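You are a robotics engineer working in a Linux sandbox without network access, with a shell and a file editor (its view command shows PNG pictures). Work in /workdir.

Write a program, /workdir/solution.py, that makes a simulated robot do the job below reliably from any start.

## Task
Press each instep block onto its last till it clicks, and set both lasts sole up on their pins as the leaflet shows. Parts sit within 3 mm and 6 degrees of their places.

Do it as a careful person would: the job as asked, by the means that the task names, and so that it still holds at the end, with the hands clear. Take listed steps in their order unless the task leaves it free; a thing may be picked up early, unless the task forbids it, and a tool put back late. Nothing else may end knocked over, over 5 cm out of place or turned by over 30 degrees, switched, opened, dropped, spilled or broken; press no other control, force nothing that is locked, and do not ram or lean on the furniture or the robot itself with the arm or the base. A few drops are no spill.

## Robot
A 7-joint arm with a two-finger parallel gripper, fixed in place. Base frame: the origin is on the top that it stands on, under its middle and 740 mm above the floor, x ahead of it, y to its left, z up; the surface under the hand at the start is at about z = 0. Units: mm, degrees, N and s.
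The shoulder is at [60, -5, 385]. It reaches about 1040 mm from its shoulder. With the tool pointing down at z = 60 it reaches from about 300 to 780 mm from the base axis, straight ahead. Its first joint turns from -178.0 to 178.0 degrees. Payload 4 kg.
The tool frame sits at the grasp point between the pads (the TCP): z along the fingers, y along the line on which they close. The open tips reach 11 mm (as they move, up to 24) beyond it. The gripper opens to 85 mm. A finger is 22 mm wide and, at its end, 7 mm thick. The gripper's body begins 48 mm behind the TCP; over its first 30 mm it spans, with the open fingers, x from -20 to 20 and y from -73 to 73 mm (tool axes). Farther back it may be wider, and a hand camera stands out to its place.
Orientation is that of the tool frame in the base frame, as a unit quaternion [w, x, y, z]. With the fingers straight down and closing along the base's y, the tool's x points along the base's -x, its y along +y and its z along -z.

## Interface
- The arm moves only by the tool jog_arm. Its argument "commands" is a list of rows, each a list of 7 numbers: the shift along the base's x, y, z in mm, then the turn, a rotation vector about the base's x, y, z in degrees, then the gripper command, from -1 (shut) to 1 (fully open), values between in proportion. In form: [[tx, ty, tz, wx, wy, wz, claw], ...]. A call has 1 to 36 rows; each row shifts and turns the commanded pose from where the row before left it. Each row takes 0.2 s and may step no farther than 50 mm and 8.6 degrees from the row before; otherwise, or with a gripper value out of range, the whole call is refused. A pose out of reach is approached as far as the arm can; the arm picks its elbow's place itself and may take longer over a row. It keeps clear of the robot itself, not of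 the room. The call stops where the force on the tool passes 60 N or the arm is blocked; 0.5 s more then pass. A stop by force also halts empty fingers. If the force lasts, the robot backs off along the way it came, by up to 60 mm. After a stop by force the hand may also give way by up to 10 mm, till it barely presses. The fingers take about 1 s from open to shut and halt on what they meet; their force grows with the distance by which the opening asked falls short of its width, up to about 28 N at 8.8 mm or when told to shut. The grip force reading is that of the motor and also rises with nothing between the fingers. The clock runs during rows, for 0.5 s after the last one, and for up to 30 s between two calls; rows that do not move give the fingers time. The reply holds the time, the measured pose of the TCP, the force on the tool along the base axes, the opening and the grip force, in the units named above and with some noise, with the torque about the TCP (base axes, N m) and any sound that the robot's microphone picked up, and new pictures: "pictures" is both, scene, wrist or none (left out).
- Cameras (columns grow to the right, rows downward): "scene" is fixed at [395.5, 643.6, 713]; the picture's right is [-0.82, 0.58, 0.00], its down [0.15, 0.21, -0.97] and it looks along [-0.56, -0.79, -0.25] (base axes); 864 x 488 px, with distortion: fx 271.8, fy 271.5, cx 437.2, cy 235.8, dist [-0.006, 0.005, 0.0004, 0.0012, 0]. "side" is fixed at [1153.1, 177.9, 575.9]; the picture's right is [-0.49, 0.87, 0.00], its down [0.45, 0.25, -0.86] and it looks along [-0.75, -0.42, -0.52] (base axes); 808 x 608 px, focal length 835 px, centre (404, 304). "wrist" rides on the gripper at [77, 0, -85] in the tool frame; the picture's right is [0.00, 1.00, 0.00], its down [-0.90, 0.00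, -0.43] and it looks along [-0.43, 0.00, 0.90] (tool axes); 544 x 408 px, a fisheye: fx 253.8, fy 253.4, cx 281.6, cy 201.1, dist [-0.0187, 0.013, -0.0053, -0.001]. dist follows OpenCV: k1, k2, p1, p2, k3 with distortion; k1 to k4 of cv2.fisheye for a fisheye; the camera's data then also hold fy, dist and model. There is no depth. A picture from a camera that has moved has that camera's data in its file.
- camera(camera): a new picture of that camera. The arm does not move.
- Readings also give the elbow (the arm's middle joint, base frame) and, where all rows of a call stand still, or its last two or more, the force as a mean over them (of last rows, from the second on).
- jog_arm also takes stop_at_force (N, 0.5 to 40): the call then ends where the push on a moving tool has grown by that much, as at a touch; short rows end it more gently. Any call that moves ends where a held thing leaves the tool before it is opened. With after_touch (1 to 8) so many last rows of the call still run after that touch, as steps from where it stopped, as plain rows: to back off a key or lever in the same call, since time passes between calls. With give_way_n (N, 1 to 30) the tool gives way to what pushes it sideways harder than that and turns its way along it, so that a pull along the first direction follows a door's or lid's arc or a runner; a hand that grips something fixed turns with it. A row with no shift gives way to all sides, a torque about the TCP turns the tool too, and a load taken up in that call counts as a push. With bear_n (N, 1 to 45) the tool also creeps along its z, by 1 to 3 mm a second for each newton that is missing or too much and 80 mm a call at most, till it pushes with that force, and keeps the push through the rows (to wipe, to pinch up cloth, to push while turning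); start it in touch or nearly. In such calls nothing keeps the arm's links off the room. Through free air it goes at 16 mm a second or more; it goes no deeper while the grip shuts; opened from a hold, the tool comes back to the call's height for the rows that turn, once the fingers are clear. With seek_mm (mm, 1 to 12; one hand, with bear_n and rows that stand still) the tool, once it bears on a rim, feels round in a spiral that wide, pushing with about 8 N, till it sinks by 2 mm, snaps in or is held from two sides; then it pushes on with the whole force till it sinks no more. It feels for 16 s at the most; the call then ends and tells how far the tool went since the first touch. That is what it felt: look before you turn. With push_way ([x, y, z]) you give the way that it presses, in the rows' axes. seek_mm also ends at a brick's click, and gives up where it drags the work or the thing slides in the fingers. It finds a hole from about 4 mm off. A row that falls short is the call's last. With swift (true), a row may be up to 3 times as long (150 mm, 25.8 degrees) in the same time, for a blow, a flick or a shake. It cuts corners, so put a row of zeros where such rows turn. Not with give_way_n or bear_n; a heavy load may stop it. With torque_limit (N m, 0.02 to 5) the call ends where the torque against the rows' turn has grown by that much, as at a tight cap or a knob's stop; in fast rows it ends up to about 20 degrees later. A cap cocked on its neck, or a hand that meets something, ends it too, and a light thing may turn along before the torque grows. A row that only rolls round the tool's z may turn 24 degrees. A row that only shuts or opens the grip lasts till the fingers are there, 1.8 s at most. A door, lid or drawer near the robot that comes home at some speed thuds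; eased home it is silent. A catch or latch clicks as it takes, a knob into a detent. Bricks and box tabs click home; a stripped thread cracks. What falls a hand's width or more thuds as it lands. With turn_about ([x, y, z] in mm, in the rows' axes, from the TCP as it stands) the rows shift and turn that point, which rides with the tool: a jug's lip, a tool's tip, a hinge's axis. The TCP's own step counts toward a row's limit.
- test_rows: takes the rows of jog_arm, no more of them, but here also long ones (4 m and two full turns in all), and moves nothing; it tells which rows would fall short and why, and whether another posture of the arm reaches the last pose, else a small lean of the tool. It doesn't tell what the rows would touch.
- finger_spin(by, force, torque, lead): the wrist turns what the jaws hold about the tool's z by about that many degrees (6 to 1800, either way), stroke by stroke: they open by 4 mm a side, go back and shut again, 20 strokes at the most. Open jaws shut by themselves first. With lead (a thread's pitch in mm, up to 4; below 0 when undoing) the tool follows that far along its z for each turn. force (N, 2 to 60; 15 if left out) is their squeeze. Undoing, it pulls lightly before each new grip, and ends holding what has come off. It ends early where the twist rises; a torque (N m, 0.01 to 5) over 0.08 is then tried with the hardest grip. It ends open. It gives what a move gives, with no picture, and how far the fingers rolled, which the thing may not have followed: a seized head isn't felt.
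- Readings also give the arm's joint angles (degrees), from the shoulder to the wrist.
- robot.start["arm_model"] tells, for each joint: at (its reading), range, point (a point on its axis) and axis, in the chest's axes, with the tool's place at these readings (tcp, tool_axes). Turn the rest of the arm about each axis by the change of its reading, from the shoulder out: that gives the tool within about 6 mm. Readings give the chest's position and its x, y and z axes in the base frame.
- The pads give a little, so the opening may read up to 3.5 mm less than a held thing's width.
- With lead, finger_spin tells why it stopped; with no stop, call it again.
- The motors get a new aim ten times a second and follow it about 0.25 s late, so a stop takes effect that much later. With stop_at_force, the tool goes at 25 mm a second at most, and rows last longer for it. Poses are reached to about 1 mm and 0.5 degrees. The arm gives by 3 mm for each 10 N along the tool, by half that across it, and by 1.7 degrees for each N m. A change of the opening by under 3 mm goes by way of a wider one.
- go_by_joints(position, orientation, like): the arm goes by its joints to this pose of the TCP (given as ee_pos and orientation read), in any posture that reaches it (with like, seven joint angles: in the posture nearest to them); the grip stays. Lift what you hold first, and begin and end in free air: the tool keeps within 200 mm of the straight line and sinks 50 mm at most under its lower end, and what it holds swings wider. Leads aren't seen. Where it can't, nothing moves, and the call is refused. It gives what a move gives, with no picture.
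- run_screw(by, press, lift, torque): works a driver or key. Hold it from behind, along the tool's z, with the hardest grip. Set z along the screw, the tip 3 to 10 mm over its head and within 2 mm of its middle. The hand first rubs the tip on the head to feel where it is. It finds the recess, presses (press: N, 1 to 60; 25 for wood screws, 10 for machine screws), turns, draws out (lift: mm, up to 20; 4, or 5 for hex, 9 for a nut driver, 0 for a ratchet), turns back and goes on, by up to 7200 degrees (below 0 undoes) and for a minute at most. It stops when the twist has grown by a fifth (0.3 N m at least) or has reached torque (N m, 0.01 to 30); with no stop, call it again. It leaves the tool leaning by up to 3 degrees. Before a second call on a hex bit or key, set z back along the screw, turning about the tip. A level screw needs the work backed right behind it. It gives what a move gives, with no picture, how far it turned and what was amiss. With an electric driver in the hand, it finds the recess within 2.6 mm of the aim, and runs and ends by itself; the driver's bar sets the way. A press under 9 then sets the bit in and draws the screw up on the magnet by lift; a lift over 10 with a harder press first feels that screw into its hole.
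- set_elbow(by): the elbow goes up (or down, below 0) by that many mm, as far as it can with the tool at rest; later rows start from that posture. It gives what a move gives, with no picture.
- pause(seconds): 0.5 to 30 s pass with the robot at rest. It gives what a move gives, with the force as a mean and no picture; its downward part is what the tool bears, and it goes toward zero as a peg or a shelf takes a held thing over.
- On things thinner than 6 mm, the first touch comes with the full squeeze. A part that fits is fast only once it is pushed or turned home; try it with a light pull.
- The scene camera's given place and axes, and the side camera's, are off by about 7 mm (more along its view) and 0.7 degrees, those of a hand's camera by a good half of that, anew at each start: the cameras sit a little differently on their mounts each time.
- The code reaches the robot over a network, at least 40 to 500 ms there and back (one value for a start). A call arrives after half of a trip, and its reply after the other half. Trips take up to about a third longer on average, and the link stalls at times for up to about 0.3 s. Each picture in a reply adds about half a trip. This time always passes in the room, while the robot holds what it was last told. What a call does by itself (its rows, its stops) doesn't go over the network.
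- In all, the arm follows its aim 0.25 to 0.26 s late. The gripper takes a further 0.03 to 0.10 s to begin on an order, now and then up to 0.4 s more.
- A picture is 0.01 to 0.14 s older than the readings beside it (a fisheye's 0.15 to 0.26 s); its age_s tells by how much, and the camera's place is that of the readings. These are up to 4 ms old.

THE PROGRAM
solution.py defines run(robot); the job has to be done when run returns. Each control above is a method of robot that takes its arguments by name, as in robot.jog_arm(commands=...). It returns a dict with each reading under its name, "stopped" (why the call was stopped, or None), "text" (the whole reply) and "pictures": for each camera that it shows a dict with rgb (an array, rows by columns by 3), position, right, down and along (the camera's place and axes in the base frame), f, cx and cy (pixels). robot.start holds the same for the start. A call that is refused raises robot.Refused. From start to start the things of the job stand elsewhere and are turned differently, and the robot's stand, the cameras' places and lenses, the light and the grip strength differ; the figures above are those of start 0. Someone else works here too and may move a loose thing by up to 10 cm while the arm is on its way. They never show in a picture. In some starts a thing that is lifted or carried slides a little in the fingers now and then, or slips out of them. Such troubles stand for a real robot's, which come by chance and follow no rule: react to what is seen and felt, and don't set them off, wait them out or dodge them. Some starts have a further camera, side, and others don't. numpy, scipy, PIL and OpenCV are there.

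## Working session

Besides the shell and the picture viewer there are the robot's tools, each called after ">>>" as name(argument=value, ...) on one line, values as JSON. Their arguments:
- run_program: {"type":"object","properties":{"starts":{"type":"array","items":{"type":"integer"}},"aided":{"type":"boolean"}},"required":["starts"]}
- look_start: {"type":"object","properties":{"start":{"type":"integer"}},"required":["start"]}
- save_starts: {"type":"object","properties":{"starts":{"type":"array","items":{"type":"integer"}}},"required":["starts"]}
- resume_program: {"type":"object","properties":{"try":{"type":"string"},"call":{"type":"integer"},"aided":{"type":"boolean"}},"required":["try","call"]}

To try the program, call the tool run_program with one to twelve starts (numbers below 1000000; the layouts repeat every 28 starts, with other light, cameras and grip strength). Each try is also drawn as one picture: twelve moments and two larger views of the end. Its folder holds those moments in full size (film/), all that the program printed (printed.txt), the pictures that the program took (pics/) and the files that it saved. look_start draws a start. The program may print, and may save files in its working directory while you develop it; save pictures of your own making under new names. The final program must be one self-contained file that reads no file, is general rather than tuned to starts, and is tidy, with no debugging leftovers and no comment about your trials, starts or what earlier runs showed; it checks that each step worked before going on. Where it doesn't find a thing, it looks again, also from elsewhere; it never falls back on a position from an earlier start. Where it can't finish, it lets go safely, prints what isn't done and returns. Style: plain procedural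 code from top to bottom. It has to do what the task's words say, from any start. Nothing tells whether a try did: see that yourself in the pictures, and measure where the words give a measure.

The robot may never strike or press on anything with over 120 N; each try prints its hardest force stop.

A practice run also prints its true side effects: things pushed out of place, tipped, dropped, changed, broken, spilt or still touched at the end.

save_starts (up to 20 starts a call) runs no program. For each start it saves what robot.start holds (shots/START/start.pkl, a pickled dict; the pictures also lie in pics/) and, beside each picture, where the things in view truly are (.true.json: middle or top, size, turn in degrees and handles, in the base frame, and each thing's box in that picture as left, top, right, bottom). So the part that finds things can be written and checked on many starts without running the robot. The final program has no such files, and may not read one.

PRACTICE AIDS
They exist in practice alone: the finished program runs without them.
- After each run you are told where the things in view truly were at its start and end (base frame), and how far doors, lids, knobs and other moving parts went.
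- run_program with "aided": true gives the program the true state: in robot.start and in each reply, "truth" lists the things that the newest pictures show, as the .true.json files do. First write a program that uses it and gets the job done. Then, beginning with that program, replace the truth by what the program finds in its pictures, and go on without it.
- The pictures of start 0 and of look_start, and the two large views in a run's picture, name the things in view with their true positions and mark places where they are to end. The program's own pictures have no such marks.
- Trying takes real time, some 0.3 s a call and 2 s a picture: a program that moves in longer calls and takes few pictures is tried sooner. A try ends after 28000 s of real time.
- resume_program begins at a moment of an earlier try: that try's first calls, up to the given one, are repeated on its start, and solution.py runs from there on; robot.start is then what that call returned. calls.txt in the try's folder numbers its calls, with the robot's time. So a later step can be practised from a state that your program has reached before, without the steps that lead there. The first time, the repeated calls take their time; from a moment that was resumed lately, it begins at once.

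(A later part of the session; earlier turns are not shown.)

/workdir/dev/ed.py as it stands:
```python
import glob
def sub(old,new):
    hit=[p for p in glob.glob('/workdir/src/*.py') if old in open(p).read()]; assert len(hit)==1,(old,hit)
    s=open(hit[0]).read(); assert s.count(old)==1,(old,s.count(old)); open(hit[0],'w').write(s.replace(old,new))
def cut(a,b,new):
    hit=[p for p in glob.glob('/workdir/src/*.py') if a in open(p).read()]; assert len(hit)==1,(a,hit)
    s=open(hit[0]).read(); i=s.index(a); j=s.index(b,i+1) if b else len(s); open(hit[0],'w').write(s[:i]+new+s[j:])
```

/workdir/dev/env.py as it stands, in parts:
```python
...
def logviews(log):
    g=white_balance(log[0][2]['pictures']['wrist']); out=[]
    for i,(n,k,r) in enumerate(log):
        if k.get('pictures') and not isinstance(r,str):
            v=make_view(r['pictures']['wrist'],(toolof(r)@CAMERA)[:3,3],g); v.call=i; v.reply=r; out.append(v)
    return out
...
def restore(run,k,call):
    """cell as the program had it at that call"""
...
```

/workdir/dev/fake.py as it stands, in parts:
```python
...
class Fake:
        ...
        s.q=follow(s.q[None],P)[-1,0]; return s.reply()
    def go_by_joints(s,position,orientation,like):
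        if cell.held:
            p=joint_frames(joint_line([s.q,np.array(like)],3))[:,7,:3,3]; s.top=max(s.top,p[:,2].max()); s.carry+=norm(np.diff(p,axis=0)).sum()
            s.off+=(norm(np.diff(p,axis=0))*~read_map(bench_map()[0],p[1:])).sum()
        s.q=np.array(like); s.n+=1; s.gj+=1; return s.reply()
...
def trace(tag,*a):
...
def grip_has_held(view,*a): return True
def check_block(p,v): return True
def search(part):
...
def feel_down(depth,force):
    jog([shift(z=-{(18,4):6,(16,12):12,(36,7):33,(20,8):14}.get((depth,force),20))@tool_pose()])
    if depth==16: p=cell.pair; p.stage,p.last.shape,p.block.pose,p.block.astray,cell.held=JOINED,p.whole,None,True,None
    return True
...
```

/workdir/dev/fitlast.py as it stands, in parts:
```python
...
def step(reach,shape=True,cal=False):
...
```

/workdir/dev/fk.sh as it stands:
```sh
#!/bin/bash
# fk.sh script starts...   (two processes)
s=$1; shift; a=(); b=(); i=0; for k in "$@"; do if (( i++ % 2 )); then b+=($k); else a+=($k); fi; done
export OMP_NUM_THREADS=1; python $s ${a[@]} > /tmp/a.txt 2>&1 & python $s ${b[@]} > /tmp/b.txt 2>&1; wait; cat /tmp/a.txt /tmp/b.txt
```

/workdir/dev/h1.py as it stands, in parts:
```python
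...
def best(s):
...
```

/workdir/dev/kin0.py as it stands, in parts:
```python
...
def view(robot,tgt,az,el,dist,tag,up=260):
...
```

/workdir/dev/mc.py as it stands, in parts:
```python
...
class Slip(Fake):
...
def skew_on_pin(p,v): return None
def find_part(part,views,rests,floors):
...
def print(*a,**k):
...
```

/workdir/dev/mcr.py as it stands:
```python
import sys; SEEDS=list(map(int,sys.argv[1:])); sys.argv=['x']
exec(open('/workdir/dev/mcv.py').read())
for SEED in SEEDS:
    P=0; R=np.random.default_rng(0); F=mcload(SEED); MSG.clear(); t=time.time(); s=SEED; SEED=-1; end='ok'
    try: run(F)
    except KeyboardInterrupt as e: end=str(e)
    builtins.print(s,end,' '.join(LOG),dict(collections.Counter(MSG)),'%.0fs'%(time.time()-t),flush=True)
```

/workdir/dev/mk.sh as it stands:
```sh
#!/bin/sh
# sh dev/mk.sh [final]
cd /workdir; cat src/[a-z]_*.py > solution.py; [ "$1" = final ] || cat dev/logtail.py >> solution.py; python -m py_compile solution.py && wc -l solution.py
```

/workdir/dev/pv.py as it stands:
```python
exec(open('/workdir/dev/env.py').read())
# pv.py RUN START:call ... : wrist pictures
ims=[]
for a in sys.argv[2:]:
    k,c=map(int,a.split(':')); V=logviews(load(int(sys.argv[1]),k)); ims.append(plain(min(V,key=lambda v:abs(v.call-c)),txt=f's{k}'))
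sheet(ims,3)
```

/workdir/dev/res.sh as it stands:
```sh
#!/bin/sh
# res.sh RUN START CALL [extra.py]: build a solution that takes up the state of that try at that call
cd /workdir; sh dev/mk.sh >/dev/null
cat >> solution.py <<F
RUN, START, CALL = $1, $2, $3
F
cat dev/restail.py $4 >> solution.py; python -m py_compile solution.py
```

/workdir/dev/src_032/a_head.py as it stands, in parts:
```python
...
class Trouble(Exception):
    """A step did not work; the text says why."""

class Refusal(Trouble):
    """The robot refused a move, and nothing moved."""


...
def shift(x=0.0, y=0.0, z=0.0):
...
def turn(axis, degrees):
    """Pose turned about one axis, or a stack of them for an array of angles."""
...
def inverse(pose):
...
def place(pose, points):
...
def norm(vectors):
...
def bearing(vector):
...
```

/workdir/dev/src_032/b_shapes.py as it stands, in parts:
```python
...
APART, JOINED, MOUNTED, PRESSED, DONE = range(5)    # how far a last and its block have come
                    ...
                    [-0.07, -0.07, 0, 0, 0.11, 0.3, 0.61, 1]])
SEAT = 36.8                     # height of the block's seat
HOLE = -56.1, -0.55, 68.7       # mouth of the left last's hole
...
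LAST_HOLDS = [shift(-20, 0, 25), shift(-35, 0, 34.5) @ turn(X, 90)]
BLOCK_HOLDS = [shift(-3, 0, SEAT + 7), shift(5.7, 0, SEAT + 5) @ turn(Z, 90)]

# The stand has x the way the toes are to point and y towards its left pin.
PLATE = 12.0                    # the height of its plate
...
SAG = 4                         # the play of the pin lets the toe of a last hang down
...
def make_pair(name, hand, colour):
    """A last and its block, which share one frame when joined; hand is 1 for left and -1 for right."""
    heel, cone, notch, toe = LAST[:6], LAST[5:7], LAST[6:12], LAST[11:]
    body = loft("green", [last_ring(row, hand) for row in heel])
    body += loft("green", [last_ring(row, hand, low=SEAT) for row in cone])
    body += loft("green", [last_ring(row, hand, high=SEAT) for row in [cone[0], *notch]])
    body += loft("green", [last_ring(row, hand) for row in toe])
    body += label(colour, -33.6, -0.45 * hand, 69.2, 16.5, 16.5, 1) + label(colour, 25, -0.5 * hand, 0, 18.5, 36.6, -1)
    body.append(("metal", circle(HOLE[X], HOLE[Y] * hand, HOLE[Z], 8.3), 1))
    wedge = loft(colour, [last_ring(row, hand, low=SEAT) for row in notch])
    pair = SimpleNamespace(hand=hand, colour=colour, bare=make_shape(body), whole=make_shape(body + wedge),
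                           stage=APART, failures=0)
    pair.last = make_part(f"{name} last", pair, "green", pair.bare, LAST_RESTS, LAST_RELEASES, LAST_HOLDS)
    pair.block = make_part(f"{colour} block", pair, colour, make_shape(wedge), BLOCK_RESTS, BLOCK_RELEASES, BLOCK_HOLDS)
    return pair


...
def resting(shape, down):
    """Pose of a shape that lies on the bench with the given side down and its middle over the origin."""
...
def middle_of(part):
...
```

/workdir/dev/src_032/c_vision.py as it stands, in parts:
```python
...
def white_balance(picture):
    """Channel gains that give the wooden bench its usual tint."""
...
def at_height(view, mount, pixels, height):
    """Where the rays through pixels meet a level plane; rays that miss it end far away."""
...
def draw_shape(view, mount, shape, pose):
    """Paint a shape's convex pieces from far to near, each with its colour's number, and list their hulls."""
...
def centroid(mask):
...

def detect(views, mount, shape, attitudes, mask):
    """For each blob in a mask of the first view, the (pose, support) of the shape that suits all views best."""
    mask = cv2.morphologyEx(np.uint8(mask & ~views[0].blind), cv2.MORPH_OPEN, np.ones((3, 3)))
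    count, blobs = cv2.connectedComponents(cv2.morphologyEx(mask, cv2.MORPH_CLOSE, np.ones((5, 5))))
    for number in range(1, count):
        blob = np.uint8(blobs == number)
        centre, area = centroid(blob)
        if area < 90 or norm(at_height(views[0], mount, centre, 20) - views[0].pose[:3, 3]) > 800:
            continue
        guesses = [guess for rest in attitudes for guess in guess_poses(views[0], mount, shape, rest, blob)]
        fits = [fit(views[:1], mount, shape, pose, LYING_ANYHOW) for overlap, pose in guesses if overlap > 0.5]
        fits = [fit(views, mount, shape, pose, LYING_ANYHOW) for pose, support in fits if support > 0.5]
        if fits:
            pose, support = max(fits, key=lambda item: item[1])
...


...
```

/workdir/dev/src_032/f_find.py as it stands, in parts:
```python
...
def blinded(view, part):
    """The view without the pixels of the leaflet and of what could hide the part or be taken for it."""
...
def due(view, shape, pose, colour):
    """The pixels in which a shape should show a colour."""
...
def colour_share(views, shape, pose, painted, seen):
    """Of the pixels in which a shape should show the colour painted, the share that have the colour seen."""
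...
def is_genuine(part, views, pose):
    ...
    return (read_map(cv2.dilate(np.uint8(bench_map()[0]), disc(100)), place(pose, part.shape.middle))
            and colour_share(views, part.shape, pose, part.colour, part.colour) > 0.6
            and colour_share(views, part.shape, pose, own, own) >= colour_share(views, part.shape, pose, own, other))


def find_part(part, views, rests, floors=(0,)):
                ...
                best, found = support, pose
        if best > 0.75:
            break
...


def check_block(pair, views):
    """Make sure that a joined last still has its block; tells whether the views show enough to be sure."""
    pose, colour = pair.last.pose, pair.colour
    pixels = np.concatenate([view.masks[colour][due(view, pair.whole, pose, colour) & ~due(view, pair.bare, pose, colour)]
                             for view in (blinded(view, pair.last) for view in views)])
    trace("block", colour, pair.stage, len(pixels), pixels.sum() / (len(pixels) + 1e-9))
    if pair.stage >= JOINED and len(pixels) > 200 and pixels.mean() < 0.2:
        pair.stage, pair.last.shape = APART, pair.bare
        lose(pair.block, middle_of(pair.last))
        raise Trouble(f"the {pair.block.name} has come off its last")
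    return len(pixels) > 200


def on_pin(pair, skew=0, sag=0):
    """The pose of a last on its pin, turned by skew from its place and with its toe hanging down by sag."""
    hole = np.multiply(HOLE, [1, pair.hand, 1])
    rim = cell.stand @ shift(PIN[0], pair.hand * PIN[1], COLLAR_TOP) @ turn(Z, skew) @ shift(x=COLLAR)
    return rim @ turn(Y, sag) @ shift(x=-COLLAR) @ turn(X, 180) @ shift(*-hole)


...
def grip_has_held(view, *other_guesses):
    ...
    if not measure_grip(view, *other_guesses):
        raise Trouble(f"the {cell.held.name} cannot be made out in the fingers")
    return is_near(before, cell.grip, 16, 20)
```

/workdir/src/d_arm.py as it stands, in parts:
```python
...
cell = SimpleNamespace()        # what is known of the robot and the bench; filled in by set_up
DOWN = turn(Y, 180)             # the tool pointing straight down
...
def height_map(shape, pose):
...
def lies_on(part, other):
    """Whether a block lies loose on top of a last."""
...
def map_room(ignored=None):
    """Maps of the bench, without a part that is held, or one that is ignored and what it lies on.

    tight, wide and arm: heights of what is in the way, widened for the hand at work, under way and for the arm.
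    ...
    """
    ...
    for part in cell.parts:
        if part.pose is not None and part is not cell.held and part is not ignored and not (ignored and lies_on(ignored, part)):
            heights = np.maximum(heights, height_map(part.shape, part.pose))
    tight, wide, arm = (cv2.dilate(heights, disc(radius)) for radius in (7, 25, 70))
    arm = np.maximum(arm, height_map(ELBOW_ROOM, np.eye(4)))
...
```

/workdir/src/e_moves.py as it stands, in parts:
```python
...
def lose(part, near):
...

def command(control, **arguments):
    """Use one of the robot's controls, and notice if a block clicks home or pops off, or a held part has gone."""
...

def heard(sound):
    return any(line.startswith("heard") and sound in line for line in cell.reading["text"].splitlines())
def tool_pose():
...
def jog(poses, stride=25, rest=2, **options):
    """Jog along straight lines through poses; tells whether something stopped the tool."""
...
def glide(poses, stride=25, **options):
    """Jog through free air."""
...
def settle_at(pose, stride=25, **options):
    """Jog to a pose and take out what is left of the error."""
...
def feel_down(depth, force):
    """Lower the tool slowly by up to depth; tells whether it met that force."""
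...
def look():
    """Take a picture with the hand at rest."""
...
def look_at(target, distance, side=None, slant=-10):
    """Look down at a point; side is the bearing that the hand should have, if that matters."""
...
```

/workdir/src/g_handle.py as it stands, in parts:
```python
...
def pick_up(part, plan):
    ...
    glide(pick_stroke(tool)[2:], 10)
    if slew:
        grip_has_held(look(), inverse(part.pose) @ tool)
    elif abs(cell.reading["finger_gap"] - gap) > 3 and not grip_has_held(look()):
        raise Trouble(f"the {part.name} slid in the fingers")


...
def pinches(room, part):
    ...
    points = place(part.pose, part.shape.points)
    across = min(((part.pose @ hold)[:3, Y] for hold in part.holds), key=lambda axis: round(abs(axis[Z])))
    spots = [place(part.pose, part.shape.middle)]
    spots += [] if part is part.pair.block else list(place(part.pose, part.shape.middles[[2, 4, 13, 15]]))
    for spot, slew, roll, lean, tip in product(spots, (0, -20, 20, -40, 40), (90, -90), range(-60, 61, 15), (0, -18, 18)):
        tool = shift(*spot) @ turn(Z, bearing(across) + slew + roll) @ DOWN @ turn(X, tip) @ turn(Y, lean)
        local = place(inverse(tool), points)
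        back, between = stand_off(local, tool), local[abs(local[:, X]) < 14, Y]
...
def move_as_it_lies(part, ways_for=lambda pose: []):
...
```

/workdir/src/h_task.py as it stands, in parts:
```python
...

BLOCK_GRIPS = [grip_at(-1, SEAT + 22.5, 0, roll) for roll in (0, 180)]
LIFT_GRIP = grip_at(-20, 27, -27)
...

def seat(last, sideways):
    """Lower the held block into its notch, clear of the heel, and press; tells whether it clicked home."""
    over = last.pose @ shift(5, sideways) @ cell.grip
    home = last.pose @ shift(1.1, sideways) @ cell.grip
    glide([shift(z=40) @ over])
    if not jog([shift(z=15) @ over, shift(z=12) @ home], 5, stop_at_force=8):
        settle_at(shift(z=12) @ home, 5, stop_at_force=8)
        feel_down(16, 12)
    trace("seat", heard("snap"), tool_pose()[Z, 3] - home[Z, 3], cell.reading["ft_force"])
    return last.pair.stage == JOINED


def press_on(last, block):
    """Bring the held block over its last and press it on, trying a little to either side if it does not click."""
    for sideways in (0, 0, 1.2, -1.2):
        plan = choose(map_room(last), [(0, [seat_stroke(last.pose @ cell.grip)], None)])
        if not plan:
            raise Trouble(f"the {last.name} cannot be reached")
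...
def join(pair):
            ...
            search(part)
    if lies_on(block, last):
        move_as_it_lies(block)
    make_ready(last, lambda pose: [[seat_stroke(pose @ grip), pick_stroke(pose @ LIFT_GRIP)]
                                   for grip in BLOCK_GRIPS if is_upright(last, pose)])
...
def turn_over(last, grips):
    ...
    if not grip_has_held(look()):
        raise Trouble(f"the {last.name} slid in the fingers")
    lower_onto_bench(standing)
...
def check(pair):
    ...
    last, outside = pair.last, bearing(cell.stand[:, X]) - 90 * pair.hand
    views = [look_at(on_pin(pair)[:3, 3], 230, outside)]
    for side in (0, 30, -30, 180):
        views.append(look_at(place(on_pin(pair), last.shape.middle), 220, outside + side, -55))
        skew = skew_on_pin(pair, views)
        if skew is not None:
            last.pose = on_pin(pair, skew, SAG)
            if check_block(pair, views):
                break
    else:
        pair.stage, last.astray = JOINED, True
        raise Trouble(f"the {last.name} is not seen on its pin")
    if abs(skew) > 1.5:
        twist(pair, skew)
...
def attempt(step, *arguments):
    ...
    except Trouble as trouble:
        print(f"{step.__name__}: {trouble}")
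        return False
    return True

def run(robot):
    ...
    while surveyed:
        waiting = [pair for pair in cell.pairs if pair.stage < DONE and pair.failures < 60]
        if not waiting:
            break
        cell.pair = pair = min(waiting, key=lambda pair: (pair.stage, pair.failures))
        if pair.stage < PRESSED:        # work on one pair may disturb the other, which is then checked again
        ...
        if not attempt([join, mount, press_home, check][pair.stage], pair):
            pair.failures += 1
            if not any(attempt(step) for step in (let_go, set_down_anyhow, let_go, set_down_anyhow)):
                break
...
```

```bash
cd /workdir && cp -r src dev/src_033 && cat > /tmp/e.py <<'E'
exec(open('/workdir/dev/ed.py').read())
sub('''class Refusal(Trouble):''','''class Slip(Trouble):
    """A part slid in the fingers or out of them."""


class Click(Trouble):
    """A block has become fast on its last, which ends whatever was being done with it."""


class Refusal(Trouble):''')
cut('def command(control','def heard(','''def note_joined(pair):
    pair.stage, pair.last.shape, pair.block.pose, pair.block.astray = JOINED, pair.whole, None, True
    cell.held = None if cell.held is pair.block else cell.held


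def note_parted(pair, near):
    pair.stage, pair.last.shape = APART, pair.bare
    lose(pair.block, near)


def command(control, **arguments):
    """Use one of the robot's controls, and notice if a block clicks home or pops off, or a held part has gone."""
    try:
        cell.reading = getattr(cell.robot, control)(**arguments)
    except cell.robot.Refused as refusal:
        raise Refusal(f"a move was refused: {refusal}") from None
    pair = cell.held.pair if cell.held else cell.pair
    gap, here = cell.reading["finger_gap"], cell.reading["ee_pos"]
    if heard("pop") and pair.stage >= JOINED:
        note_parted(pair, here)
        lose(pair.last, here)
        cell.held = None if gap < 33 else cell.held
        raise Slip(f"the {pair.block.name} popped off its last")
    if heard("snap") and pair.stage == APART:
        note_joined(pair)
        raise Click(f"the {pair.block.name} clicked onto its last")
    if cell.held and gap < 33:
        part, cell.held = cell.held, None
        lose(part, here)
        raise Slip(f"the {part.name} slipped out of the fingers")
    return cell.reading


''')
cut('def check_block(','def on_pin(','''def check_block(pair, views):
    """See whether a last's notch is filled, and note it if that is news; tells whether the views show enough."""
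    pose, colour = pair.last.pose, pair.colour
    views = [blinded(view, pair.last) for view in views]
    notch = [due(view, pair.whole, pose, colour) & ~due(view, pair.bare, pose, colour) for view in views]
    if np.sum(notch) < 200:
        return False
    filled, *empty = (np.concatenate([view.masks[name][pixels] for view, pixels in zip(views, notch)]).mean()
                      for name in (colour, "green", "wood", "slate"))
    trace("block", colour, pair.stage, np.sum(notch), filled, sum(empty))
    if pair.stage == APART and filled > 0.75:
        pair.block.pose, pair.block.astray = pose, False
    if pair.stage >= JOINED and filled < 0.15 and sum(empty) > 0.7:
        note_parted(pair, middle_of(pair.last))
        raise Trouble(f"the {pair.block.name} has come off its last")
    return True


''')
sub('''            and colour_share(views, part.shape, pose, part.colour, part.colour) > 0.6
''','''            and sum(colour_share(views, part.shape, pose, part.colour, seen) for seen in {part.colour, own}) > 0.6
''')
sub('''    if slew:
        grip_has_held(look(), inverse(part.pose) @ tool)
    elif abs(cell.reading["finger_gap"] - gap) > 3 and not grip_has_held(look()):
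        raise Trouble(f"the {part.name} slid in the fingers")
''','''    if lies_on(part, part.pair.last) and -command("pause", seconds=2)["ft_force"][Z] > 0.6 * LAST_WEIGHT:
        feel_down(45, 4)
        note_joined(part.pair)
        raise Click(f"the {part.name} is already fast on its last")
    if slew:
        grip_has_held(look(), inverse(part.pose) @ tool)
    elif abs(cell.reading["finger_gap"] - gap) > 3 and not grip_has_held(look()):
        raise Slip(f"the {part.name} slid in the fingers")
''')
sub('''SEAT = 36.8 ''','''LAST_WEIGHT = 3.0
SEAT = 36.8 ''')
sub('''        raise Trouble(f"the {last.name} slid in the fingers")''','''        raise Slip(f"the {last.name} slid in the fingers")''')
sub('''        raise Trouble(f"the {cell.held.name} cannot be made out in the fingers")''','''        raise Slip(f"the {cell.held.name} cannot be made out in the fingers")''')
cut('def seat(last','def press_on(','''def seat(last, sideways):
    """Lower the held block into its notch, clear of the heel, and press; tells whether it clicked home."""
    over = last.pose @ shift(5, sideways) @ cell.grip
    home = last.pose @ shift(1.1, sideways) @ cell.grip
    try:
        glide([shift(z=40) @ over])
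        if not jog([shift(z=15) @ over, shift(z=12) @ home], 5, stop_at_force=8):
            settle_at(shift(z=12) @ home, 5, stop_at_force=8)
            feel_down(16, 12)
    except Click:
        trace("seat", True, tool_pose()[Z, 3] - home[Z, 3], cell.reading["ft_force"])
        return True
    trace("seat", False, tool_pose()[Z, 3] - home[Z, 3], cell.reading["ft_force"])
    return False


''')
cut('    views = [look_at(on_pin(pair)[:3, 3], 230, outside)]','    if abs(skew) > 1.5:','''    views = [look_at(on_pin(pair)[:3, 3], 230, outside)]
    for side in (0, 30, -30, 180):
        views.append(look_at(place(on_pin(pair), last.shape.middle), 220, outside + side, -55))
        skew = skew_on_pin(pair, views)
        if skew is not None:
            last.pose = on_pin(pair, skew, SAG)
            if check_block(pair, views):
                break
    if skew is None:
        pair.stage, last.astray = JOINED, True
        raise Trouble(f"the {last.name} is not seen on its pin")
''')
sub('stage=APART, failures=0)','stage=APART, setbacks=0)')
sub('''        print(f"{step.__name__}: {trouble}")
''','''        print(f"{step.__name__}: {trouble}")
        cell.pair.setbacks += 1 if isinstance(trouble, Slip) else 5
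''')
sub('pair.failures < 60]','pair.setbacks < PATIENCE]')
sub('(pair.stage, pair.failures))','(pair.stage, pair.setbacks))')
sub('''            pair.failures += 1
''','')
sub('''BLOCK_GRIPS = [''','''PATIENCE = 80       # the setbacks after which a pair is given up; a slip counts one and any other trouble five
BLOCK_GRIPS = [''')
cut('    across = min(((part.pose @ hold)','        local = place(inverse(tool), points)','''    across = min(((part.pose @ hold)[:3, Y] for hold in part.holds), key=lambda axis: round(abs(axis[Z])))
    spots = [middle_of(part)] + [place(part.pose, spot) for spot in LAST_PINCHES if part is part.pair.last]
    for spot, slew, roll, lean, tip in product(spots, range(-80, 81, 20), (90, -90), range(-60, 61, 15), (0, -18, 18)):
        tool = shift(*spot) @ turn(Z, bearing(across) + slew + roll) @ DOWN @ turn(X, tip) @ turn(Y, lean)
''')
E
python /tmp/e.py; python - <<'E'
exec(open('/workdir/dev/env.py').read())
p=make_pair('l',1,'yellow'); print(p.bare.middles[[2,4,13,15]], p.bare.middle)
E
```

```text
[[-75.    -0.35  32.03]
 [-47.     0.1   31.95]
 [ 54.5   -1.3   16.03]
 [ 74.5   -2.25  14.4 ]] [ 0.25  0.   34.6 ]
```

```bash
cd /workdir && cat > /tmp/e.py <<'E'
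exec(open('/workdir/dev/ed.py').read())
sub('''BLOCK_HOLDS = [shift(-3, 0, SEAT + 7), shift(5.7, 0, SEAT + 5) @ turn(Z, 90)]
''','''BLOCK_HOLDS = [shift(-3, 0, SEAT + 7), shift(5.7, 0, SEAT + 5) @ turn(Z, 90)]
LAST_PINCHES = [(-75, 0, 32), (-47, 0, 32), (54, 0, 16), (74, 0, 14)]       # good only for dragging it
''')
E
python /tmp/e.py
sed -i 's/if depth==16: p=cell.pair; p.stage,p.last.shape,p.block.pose,p.block.astray,cell.held=JOINED,p.whole,None,True,None/if depth==16: note_joined(cell.pair); raise Click("x")/' dev/fake.py
sed -i "s/^    def go_by_joints(s,position,orientation,like):/    def pause(s,seconds): return {**s.reply(),'ft_force':[0,0,0]}\n    def go_by_joints(s,position,orientation,like):/" dev/fake.py
time bash dev/fk.sh dev/mcr.py 29 0 4 9 12 13 23 26
```

```text
29 ok search move blue br398 DRAG search move blue br418 L25/106 search L39/129 L26/109 -153 L28/167 L24/109 -153 L39/167 {} 34s
4 ok L29/109 -153 L33/167 {} 12s
12 ok search move right r486 DRAG search -162 L30/202 {} 8s
23 ok search move right r439 170 L17/155 UNMOUNT L34/123 -153 L35/167 search -171 L17/167 {} 17s
0 ok search move left r557 DRAG search move left r413 L23/88 search L26/109 -153 L37/209 {} 23s
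9 ok search move right r534 DRAG search move right r488 L17/88 search L26/109 -153 L34/167 {} 26s
13 ok search move right r468 DRAG search L39/181 -153 L32/178 {} 16s
26 ok search move right r588 DRAG search L26/148 -153 L33/167 {} 13s
real	1m19.541s
user	2m27.758s
sys	0m1.301s
```

```bash
cd /workdir && cat >> dev/restail.py <<'E'
LIMIT = 250
_command = command
def command(control, **a):
    if getattr(cell, "calls", 0) > LIMIT: raise RuntimeError("call limit")
    return _command(control, **a)
E
sh dev/res.sh 33 26 188
```

```text
(no output)
```

>>> resume_program(try="runs/033_start26", call=188, aided=true)

```text
start 26: the program ran to its end; ended at 1288 s after 251 calls; force stops 0; side effects: none; picture: runs/034_start26/film.png
truly, at the start (base frame, mm): left last middle [636.0, -243.0, 34.0], turned -51.0 degrees; right last middle [294.0, -84.0, 34.0], turned -13.0 degrees; yellow instep block middle [95.0, -255.0, 16.0], turned 48.0 degrees; blue instep block middle [813.0, -246.0, 16.0], turned 172.0 degrees
truly, at the end (base frame, mm): left last middle [552.0, 39.0, 34.0], turned -99.0 degrees; right last middle [426.0, 56.0, 34.0], turned -27.0 degrees; yellow instep block middle [559.0, 39.0, 53.0], turned -99.0 degrees; blue instep block middle [453.0, -34.0, 16.0], turned -145.0 degrees
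join: the left last was not found
join: the yellow block is already fast on its last
mount: the right last is no longer where it was
mount: the blue block has come off its last
Traceback (most recent call last):
  File "solution.py", line 1794, in run
    try: _run(Proxy())
         ~~~~^^^^^^^^^
  File "solution.py", line 1746, in run
    if not attempt([join, mount, press_home, check][pair.stage], pair):
           ~~~~~~~^^^^^^^^^^^^^^^^^^^^^^^^^^^^^^^^^^^^^^^^^^^^^^^^^^^^
  File "solution.py", line 1727, in attempt
    step(*arguments)
    ~~~~^^^^^^^^^^^^
  File "solution.py", line 1551, in join
    make_ready(last, lambda pose: [[seat_stroke(pose @ grip), pick_stroke(pose @ LIFT_GRIP)]
    ~~~~~~~~~~^^^^^^^^^^^^^^^^^^^^^^^^^^^^^^^^^^^^^^^^^^^^^^^^^^^^^^^^^^^^^^^^^^^^^^^^^^^^^^
  File "solution.py", line 1476, in make_ready
    rearrange(part, ways_for)
    ~~~~~~~~~^^^^^^^^^^^^^^^^
  File "solution.py", line 1454, in rearrange
    if move_as_it_lies(part, lambda pose: ways_for(pose) or picks(pose, turning_grips)) or drag(part):
       ~~~~~~~~~~~~~~~^^^^^^^^^^^^^^^^^^^^^^^^^^^^^^^^^^^^^^^^^^^^^^^^^^^^^^^^^^^^^^^^^
  File "solution.py", line 1441, in move_as_it_lies
    return move_part(part, carrying_grips(part, lying), lying, ways_for)
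  File "solution.py", line 1434, in move_part
    pick_up(part, plan_pick(part, [(0, *pick.tag)], lambda grip: put_stroke(put.tag @ grip)))
    ~~~~~~~^^^^^^^^^^^^^^^^^^^^^^^^^^^^^^^^^^^^^^^^^^^^^^^^^^^^^^^^^^^^^^^^^^^^^^^^^^^^^^^^^^
  File "solution.py", line 1289, in pick_up
    tool = reach_for(part, plan, grip, slew)
  File "solution.py", line 1278, in reach_for
    track(part, look())
                ~~~~^^
  File "solution.py", line 970, in look
    picture = command("jog_arm", commands=still_rows(2), pictures="wrist")["pictures"]["wrist"]
              ~~~~~~~^^^^^^^^^^^^^^^^^^^^^^^^^^^^^^^^^^^^^^^^^^^^^^^^^^^^^
  File "solution.py", line 1819, in command
    if getattr(cell, "calls", 0) > LIMIT: raise RuntimeError("call limit")
                                          ^^^^^^^^^^^^^^^^^^^^^^^^^^^^^^^^
RuntimeError: call limit

calls 251 pics 51 cpu 138 sim 1288.1
```

```bash
cd /workdir; cut -c1-170 runs/034_start26/trace.txt | head -150
```

```text
    0 STEP survey
    0 STEP join yellow
    5 cand left last 0.80 [581.  13.  27.] err [0.3 0.6 0.2] yaw 169.6 tilt 105.0/104
    5 cand left last 0.55 [470.  18.  35.] err [-111.2    6.1    7.3] yaw 119.6 tilt 0.0/104
    5 block yellow 0 1343 0.99 0.0
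    5 turn left last (0, 0.97, 0.23) (0, 0.52, -0.85) 222
    9 track left last 0.71 [581.  13.  27.] err [-0.1  0.6  0. ] yaw 169.4 tilt 103.0/104
   13 gap 72.6
   15 grip left last 0.78 [578.   4.  49.] err [ 0.7 -0.1 -0.1] yaw -143.4 tilt 107.5/109 [  1.77  -2.78  -0.79   4.02  -4.2  -17.9 ] 8 True
   15 level 36 139.18
   18 grip left last 0.77 [729. -29.  80.] err [ 0.2  0.4 -0.6] yaw -0.4 tilt 32.1/33 [-0.58  0.36 -0.05  1.06 -0.03 -0.74] 1 True
   22 -- jog_arm stopped in row 7: the force on the tool changed by as much as was asked; the commanded pose now lies on the row's line, as far along as the tool got [] 7
   22 touch -1.25
   33 cand left last 0.80 [719. -58.  35.] err [0.6 0.1 0.3] yaw -0.3 tilt 0.0/0
   33 cand left last 0.53 [470.  18.  35.] err [-247.9   75.6    0.3] yaw 71.6 tilt 0.0/0
   33 block yellow 0 3887 0.98 0.0
   33 drag left last [-0.  0. -1.] [-150.    0.]
   38 track left last 0.79 [718. -58.  35.] err [0.  0.1 0.3] yaw -0.2 tilt 0.0/0
   51 cand left last 0.78 [570. -58.  35.] err [ 0.1 -0.4 -0.7] yaw 0.4 tilt 0.0/1
   51 block yellow 0 4297 0.98 0.0
   51 drag left last [-0.  0. -1.] [-17.36  98.48]
   56 track left last 0.79 [570. -59.  35.] err [-0.2 -0.7 -0.7] yaw 0.4 tilt 0.0/1
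join: the left last was not found
  132 STEP let_go
  133 STEP join yellow
  202 cand left last 0.73 [556.  41.  35.] err [1.3 0.9 0.3] yaw -0.1 tilt 0.0/0
  202 cand left last 0.75 [555.  41.  35.] err [1.3 0.9 0.3] yaw -0.0 tilt 0.0/0
  202 block yellow 0 437 0.96 0.0
  207 track yellow block 1.00 [561.  40.  55.] err [-0.   0.   1.9] yaw -0.6 tilt 0.2/0
  211 gap 47.2
  214 -- jog_arm stopped in row 20: the force on the tool changed by as much as was asked; the commanded pose now lies on the row's line, as far along as the tool got [] 
join: the yellow block is already fast on its last
  214 STEP let_go
  216 STEP mount blue
  223 track right last 0.00 [352. -64.  35.] err [ -73.9 -120.4    0.3] yaw 21.4 tilt 0.0/0
mount: the right last is no longer where it was
  223 STEP let_go
  224 STEP mount blue
  230 check right last 0.00 [ 396. -264.   86.] err [ -30.2 -319.7   52.8] yaw -153.0 tilt 176.0/0 -0.0 [ 0.  0. -0.  0. -0.  0.]
  236 check right last 0.00 [ 396. -264.   86.] err [ -30.2 -319.7   52.8] yaw -153.0 tilt 176.0/0 -0.0 [ 0.  0. -0.  0. -0.  0.]
  236 cand right last 0.69 [426.  57.  35.] err [-0.1  0.5  0.3] yaw -0.3 tilt 0.0/0
  236 cand right last 0.33 [420.  24.  31.] err [ -5.8 -31.3  -3.2] yaw 168.7 tilt 48.5/0
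  236 cand right last 0.68 [426.  57.  35.] err [-0.1  0.5  0.3] yaw -0.3 tilt 0.0/0
  236 block blue 1 2151 0.0 0.96
mount: the blue block has come off its last
  236 STEP let_go
  237 STEP join blue
  247 cand blue block 0.62 [453. -34.  16.] err [ 0.  -0.1 -0.2] yaw 0.8 tilt 0.0/0
  247 cand blue block 0.62 [453. -34.  16.] err [ 0.  -0.1 -0.2] yaw 0.9 tilt 0.0/0
  247 cand blue block 0.36 [447. -21.  53.] err [-6.2 13.  36.9] yaw -57.2 tilt 40.3/0
Traceback (most recent call last):
  File "solution.py", line 1794, in run
    try: _run(Proxy())
         ~~~~^^^^^^^^^
  File "solution.py", line 1746, in run
    if not attempt([join, mount, press_home, check][pair.stage], pair):
           ~~~~~~~^^^^^^^^^^^^^^^^^^^^^^^^^^^^^^^^^^^^^^^^^^^^^^^^^^^^
  File "solution.py", line 1727, in attempt
    step(*arguments)
    ~~~~^^^^^^^^^^^^
  File "solution.py", line 1551, in join
    make_ready(last, lambda pose: [[seat_stroke(pose @ grip), pick_stroke(pose @ LIFT_GRIP)]
    ~~~~~~~~~~^^^^^^^^^^^^^^^^^^^^^^^^^^^^^^^^^^^^^^^^^^^^^^^^^^^^^^^^^^^^^^^^^^^^^^^^^^^^^^
  File "solution.py", line 1476, in make_ready
    rearrange(part, ways_for)
    ~~~~~~~~~^^^^^^^^^^^^^^^^
  File "solution.py", line 1454, in rearrange
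    if move_as_it_lies(part, lambda pose: ways_for(pose) or picks(pose, turning_grips)) or drag(part):
       ~~~~~~~~~~~~~~~^^^^^^^^^^^^^^^^^^^^^^^^^^^^^^^^^^^^^^^^^^^^^^^^^^^^^^^^^^^^^^^^^
  File "solution.py", line 1441, in move_as_it_lies
    return move_part(part, carrying_grips(part, lying), lying, ways_for)
  File "solution.py", line 1434, in move_part
    pick_up(part, plan_pick(part, [(0, *pick.tag)], lambda grip: put_stroke(put.tag @ grip)))
    ~~~~~~~^^^^^^^^^^^^^^^^^^^^^^^^^^^^^^^^^^^^^^^^^^^^^^^^^^^^^^^^^^^^^^^^^^^^^^^^^^^^^^^^^^
  File "solution.py", line 1289, in pick_up
    tool = reach_for(part, plan, grip, slew)
  File "solution.py", line 1278, in reach_for
    track(part, look())
                ~~~~^^
  File "solution.py", line 970, in look
    picture = command("jog_arm", commands=still_rows(2), pictures="wrist")["pictures"]["wrist"]
              ~~~~~~~^^^^^^^^^^^^^^^^^^^^^^^^^^^^^^^^^^^^^^^^^^^^^^^^^^^^^
  File "solution.py", line 1819, in command
    if getattr(cell, "calls", 0) > LIMIT: raise RuntimeError("call limit")
                                          ^^^^^^^^^^^^^^^^^^^^^^^^^^^^^^^^
RuntimeError: call limit

calls 251 pics 51 cpu 138 sim 1288.1
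```

View /workdir/runs/034_start26/film.png

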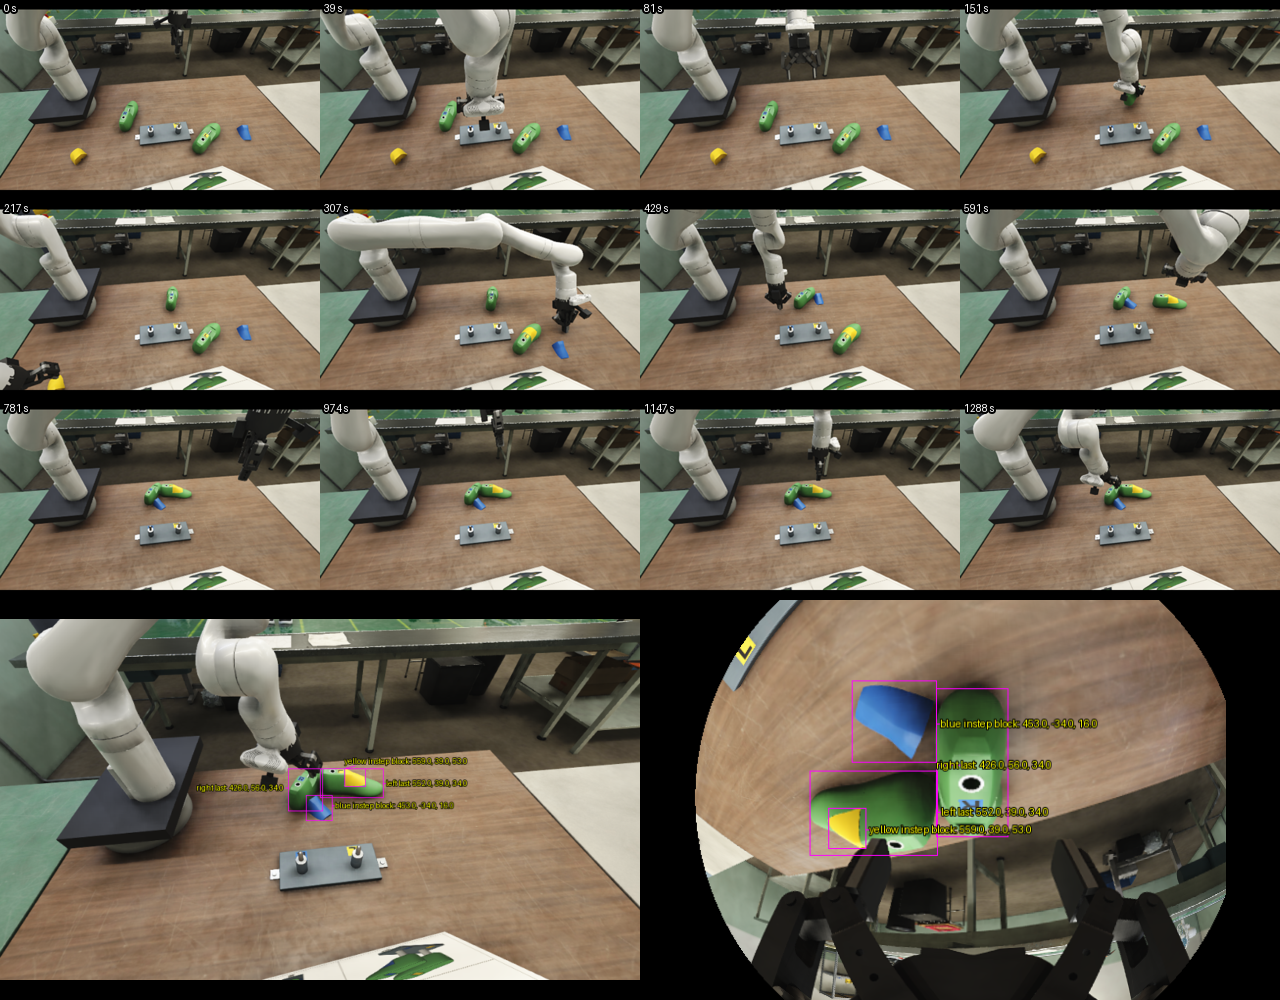

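```bash
cd /workdir && awk '$1+0>=1640 && $1+0<=1670' runs/033_start25/trace.txt | cut -c1-150 | head -40; awk '$1+0>=188 && $1+0<=205' runs/033_start26/trace.txt | cut -c1-150; python dev/pv.py 34 26:66 26:72 26:78 26:85 26:140 26:202
```

```text
  1642 cand left last 0.78 [565.   0.  35.] err [0.5 0.2 0.3] yaw -0.5 tilt 0.0/0
  1642 cand left last 0.78 [565.   0.  35.] err [0.5 0.2 0.3] yaw -0.5 tilt 0.0/0
  1642 cand left last 0.79 [565.   0.  35.] err [0.5 0.2 0.3] yaw -0.5 tilt 0.0/0
  1642 cand left last 0.78 [565.   0.  35.] err [0.5 0.2 0.3] yaw -0.5 tilt 0.0/0
  1642 cand left last 0.78 [565.   0.  35.] err [0.5 0.2 0.3] yaw -0.5 tilt 0.0/0
  1651 cand left last 0.78 [565.   1.  35.] err [0.6 1.1 0.3] yaw -0.4 tilt 0.0/0
  1651 block yellow 0 818 0.95
  1651 turn yellow block (-1, 0, 0) (-0.6, 0, -0.8) 0
  1651 turn yellow block (-1, 0, 0) (0.82, 0, -0.57) 0
  1651 turn yellow block (-1, 0, 0) (0, 0.7, -0.7) 0
  1651 turn yellow block (-1, 0, 0) (0, -0.7, -0.7) 0
  1651 drag yellow block [ 0. -0. -1.] [114.91  96.42]
  1655 track yellow block 0.00 [ 528. -290.   29.] err [ -42.9 -292.4  -24.5] yaw -179.2 tilt 79.6/0
  1655 STEP let_go
  1656 STEP join yellow
  1665 cand yellow block 0.77 [595.  16.  17.] err [ 24.   14.3 -35.8] yaw 0.7 tilt 19.7/0
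  1670 track left last 0.70 [564.   0.  35.] err [-0.5  0.   0.3] yaw -0.4 tilt 0.0/0
  1670 STEP let_go
  188 STEP join yellow
  193 cand left last 0.81 [564.  11.  35.] err [-0.1  0.7  0.3] yaw 0.2 tilt 0.0/0
  193 block yellow 0 2505 0.98
  200 cand yellow block 0.37 [558.  14.  15.] err [ -4.2  -3.6 -37.1] yaw 10.1 tilt 154.8/0
  200 cand yellow block 0.31 [552.  41.  16.] err [-10.   22.7 -36. ] yaw -1.2 tilt 8.9/0
  200 cand yellow block 0.60 [560.  17.  46.] err [-1.9 -1.2 -5.9] yaw -4.2 tilt 8.1/0
  200 cand yellow block 0.56 [562.  17.  21.] err [  0.1  -1.3 -30.9] yaw -1.0 tilt 171.3/0
  200 cand yellow block 0.85 [563.  18.  53.] err [ 1.4 -0.5  0.5] yaw -1.2 tilt 2.8/0
  204 track yellow block 0.92 [562.  18.  55.] err [ 0.4 -0.   2.5] yaw -0.2 tilt 0.6/0Traceback (most recent call last):
  File "/workdir/dev/pv.py", line 5, in <module>
    k,c=map(int,a.split(':')); V=logviews(load(int(sys.argv[1]),k)); ims.append(plain(min(V,key=lambda v:abs(v.call-c)),txt=f's{k}'))
                                 ~~~~~~~~^^^^^^^^^^^^^^^^^^^^^^^^^^
  File "<string>", line 24, in logviews
KeyError: 'wrist'
```

View /workdir/v/a.png

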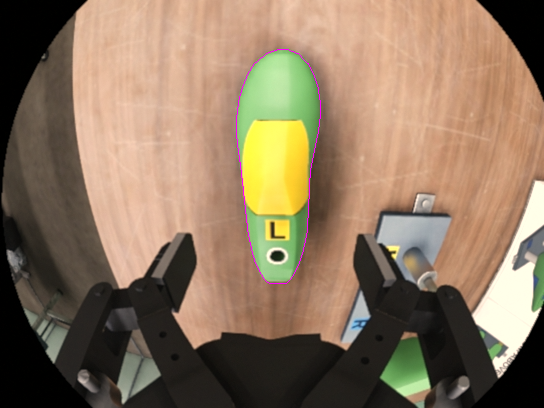

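```bash
cd /workdir && python - <<'E'
s=open('/workdir/dev/env.py').read()
s=s.replace("g=white_balance(log[0][2]['pictures']['wrist']); out=[]","g=white_balance(next(r['pictures']['wrist'] for _,_,r in log if not isinstance(r,str) and 'wrist' in r.get('pictures',{}))); out=[]")
open('/workdir/dev/env.py','w').write(s)
E
python dev/pv.py 34 26:62 26:66 26:72 26:78 26:140 26:202
```

```text
(no output)
```

View /workdir/v/a.png

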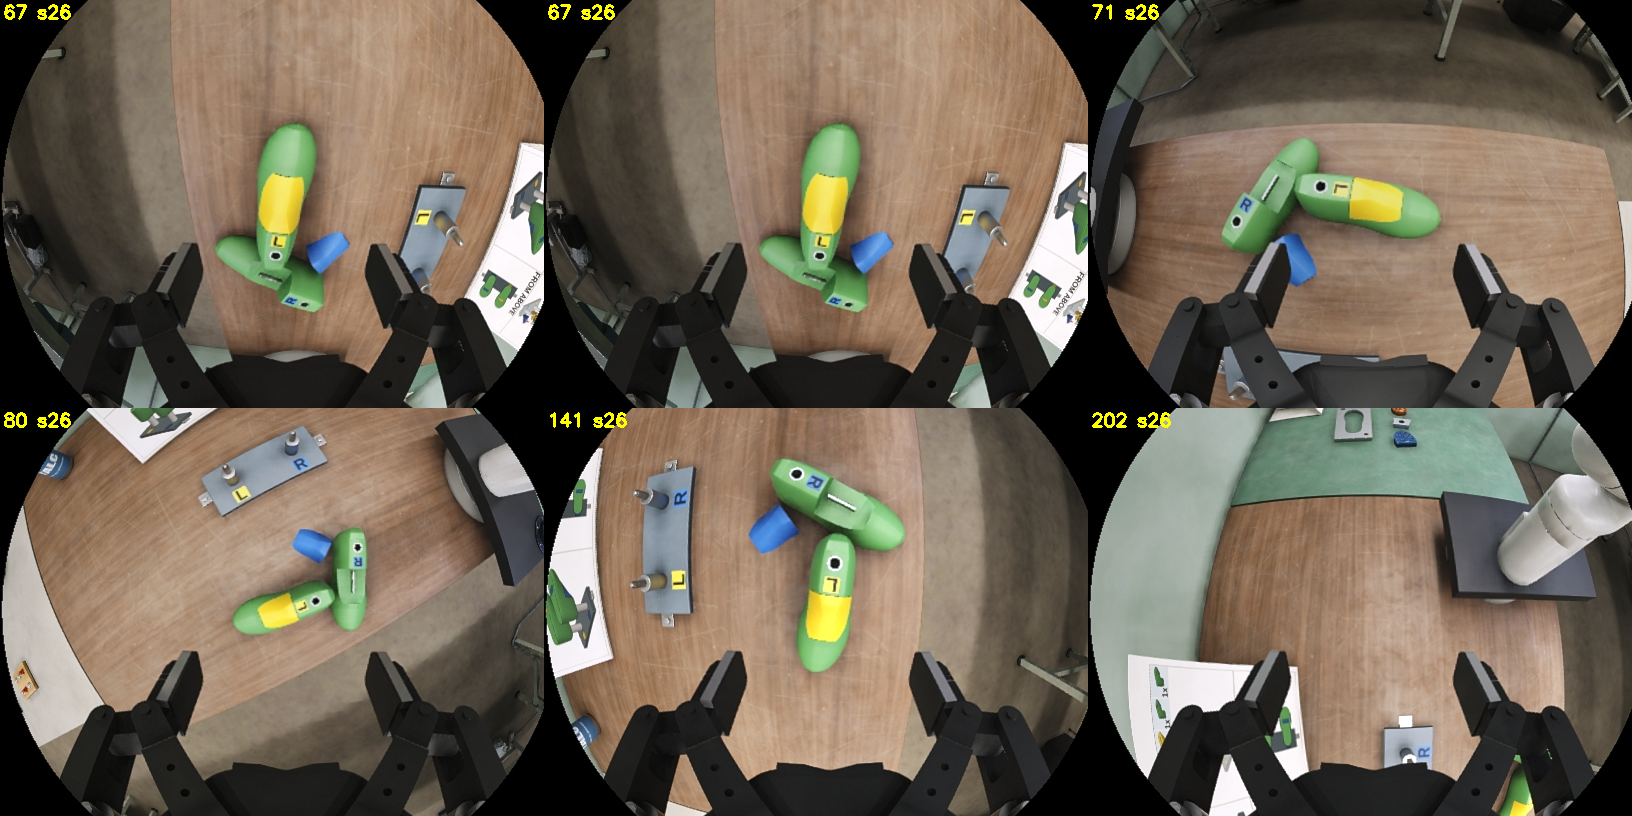

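```bash
cd /workdir && cat > /tmp/e.py <<'E'
exec(open('/workdir/dev/ed.py').read())
cut('def detect(views','        guesses = [guess for rest','''def blobs_in(view, mount, shape, mask):
    """The near blobs of a mask; one as large as two such shapes that touch is also given cut in halves."""
    mask = cv2.morphologyEx(np.uint8(mask & ~view.blind), cv2.MORPH_OPEN, np.ones((3, 3)))
    count, numbers = cv2.connectedComponents(cv2.morphologyEx(mask, cv2.MORPH_CLOSE, np.ones((5, 5))))
    for number in range(1, count):
        blob = np.uint8(numbers == number)
        centre, area = centroid(blob)
        spot = at_height(view, mount, centre, 20)
        if area < 90 or norm(spot - view.pose[:3, 3]) > 800:
            continue
        yield blob
        size = np.count_nonzero(draw_shape(view, mount, shape, shift(*spot[:2]) @ resting(shape, (0, 0, -1)))[0])
        if 1.4 * size < area < 3 * size:
            offsets = np.dstack(np.indices(blob.shape)[::-1]) - centre
            yield from (blob * (offsets @ way > 0) for way in turn(Z, np.arange(0, 360, 45))[:, :2, X])


def detect(views, mount, shape, attitudes, mask):
    """For each blob in a mask of the first view, the (pose, support) of the shape that suits all views best."""
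    for blob in blobs_in(views[0], mount, shape, mask):
''')
sub('        if best > 0.75:','        if best > 0.82:')
sub('''    if pair.stage == APART and filled > 0.75:
        pair.block.pose, pair.block.astray = pose, False
''','''    if pair.stage == APART and filled > 0.75:
        if pose[Z, Z] < 0.5:        # a loose block would have fallen out
            note_joined(pair)
            raise Click(f"the {pair.block.name} is fast on its last")
        pair.block.pose, pair.block.astray = pose, False
''')
sub('''    if lies_on(block, last):
        move_as_it_lies(block)
''','')
sub('''        raise Click(f"the {part.name} is already fast on its last")''','''        raise Click(f"the {part.name} is fast on its last")''')
sub('''    """Maps of the bench, without a part that is held, or one that is ignored and what it lies on.
''','''    """Maps of the bench, without a part that is held, or one that is ignored and what lies on or under it.
''')
sub('''        if part.pose is not None and part is not cell.held and part is not ignored and not (ignored and lies_on(ignored, part)):
            heights = np.maximum(heights, height_map(part.shape, part.pose))
''','''        if part.pose is None or part is cell.held or part is ignored:
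            continue
        if not (ignored and (lies_on(ignored, part) or lies_on(part, ignored))):
            heights = np.maximum(heights, height_map(part.shape, part.pose))
''')
E
python /tmp/e.py
cat > dev/b5.py <<'E'
exec(open('/workdir/dev/env.py').read())
TRACE=sys.stdout
L=load(34,26); L0=load(33,26); V=logviews(L0[:1]+L[1:]); del L0
import types
_l=load
def load(r,k): return _l(33,26)[:1]+L[1:]
V=[v for v in V if 60<v.call<200]
for a,b in list(zip(V[::2],V[1::2]))[:6]:
    for h in (0,1):
        restore(34,26,b.call); cell.parts[2].astray=True; cell.parts[0].astray=True; t=time.time(); TRACE=open('/dev/null','w')
        part=cell.pairs[h].last; part.shape=cell.pairs[h].bare if h else cell.pairs[h].whole
        ok=find_part(part,[a,b],part.rests,(0,PLATE,SEAT)); TRACE=sys.stdout
        trace('found',part,part.pose,0,ok,'%.0fs'%(time.time()-t))
E
OMP_NUM_THREADS=1 python dev/b5.py
```

```text
   71 found left last 0.00 [554.  40.  35.] err [0.  0.2 0.3] yaw -0.4 tilt 0.0/0 True 31s
   71 found right last 0.00 [426.  57.  35.] err [-0.2  0.5  0.3] yaw -0.5 tilt 0.0/0 True 15s
   80 found left last 0.00 [555.  40.  35.] err [ 0.5 -0.3  0.3] yaw -0.4 tilt 0.0/0 True 6s
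   80 found right last 0.00 [426.  56.  35.] err [0.4 0.3 0.3] yaw -0.3 tilt 0.0/0 True 5s
   88 found left last 0.00 [555.  41.  35.] err [0.8 1.2 0.3] yaw -0.3 tilt 0.0/0 True 21s
   88 found right last 0.00 [427.  57.  35.] err [0.5 1.1 0.3] yaw -0.3 tilt 0.0/0 True 14s
   98 found left last 0.00 [555.  40.  35.] err [0.5 0.3 0.3] yaw -0.8 tilt 0.0/0 True 5s
   98 found right last 0.00 [426.  57.  35.] err [-0.4  0.5  0.3] yaw -0.7 tilt 0.0/0 True 13s
  107 found left last 0.00 [556.  41.  35.] err [1.3 0.8 0.3] yaw 0.1 tilt 0.0/0 True 32s
  107 found right last 0.00 [427.  57.  35.] err [1.1 0.3 0.3] yaw -0.4 tilt 0.0/0 True 26s
  115 found left last 0.00 [555.  40.  35.] err [0.3 0.1 0.3] yaw -0.4 tilt 0.0/0 True 34s
  115 found right last 0.00 [426.  57.  35.] err [-0.   0.4  0.3] yaw -0.4 tilt 0.0/0 True 6s
```

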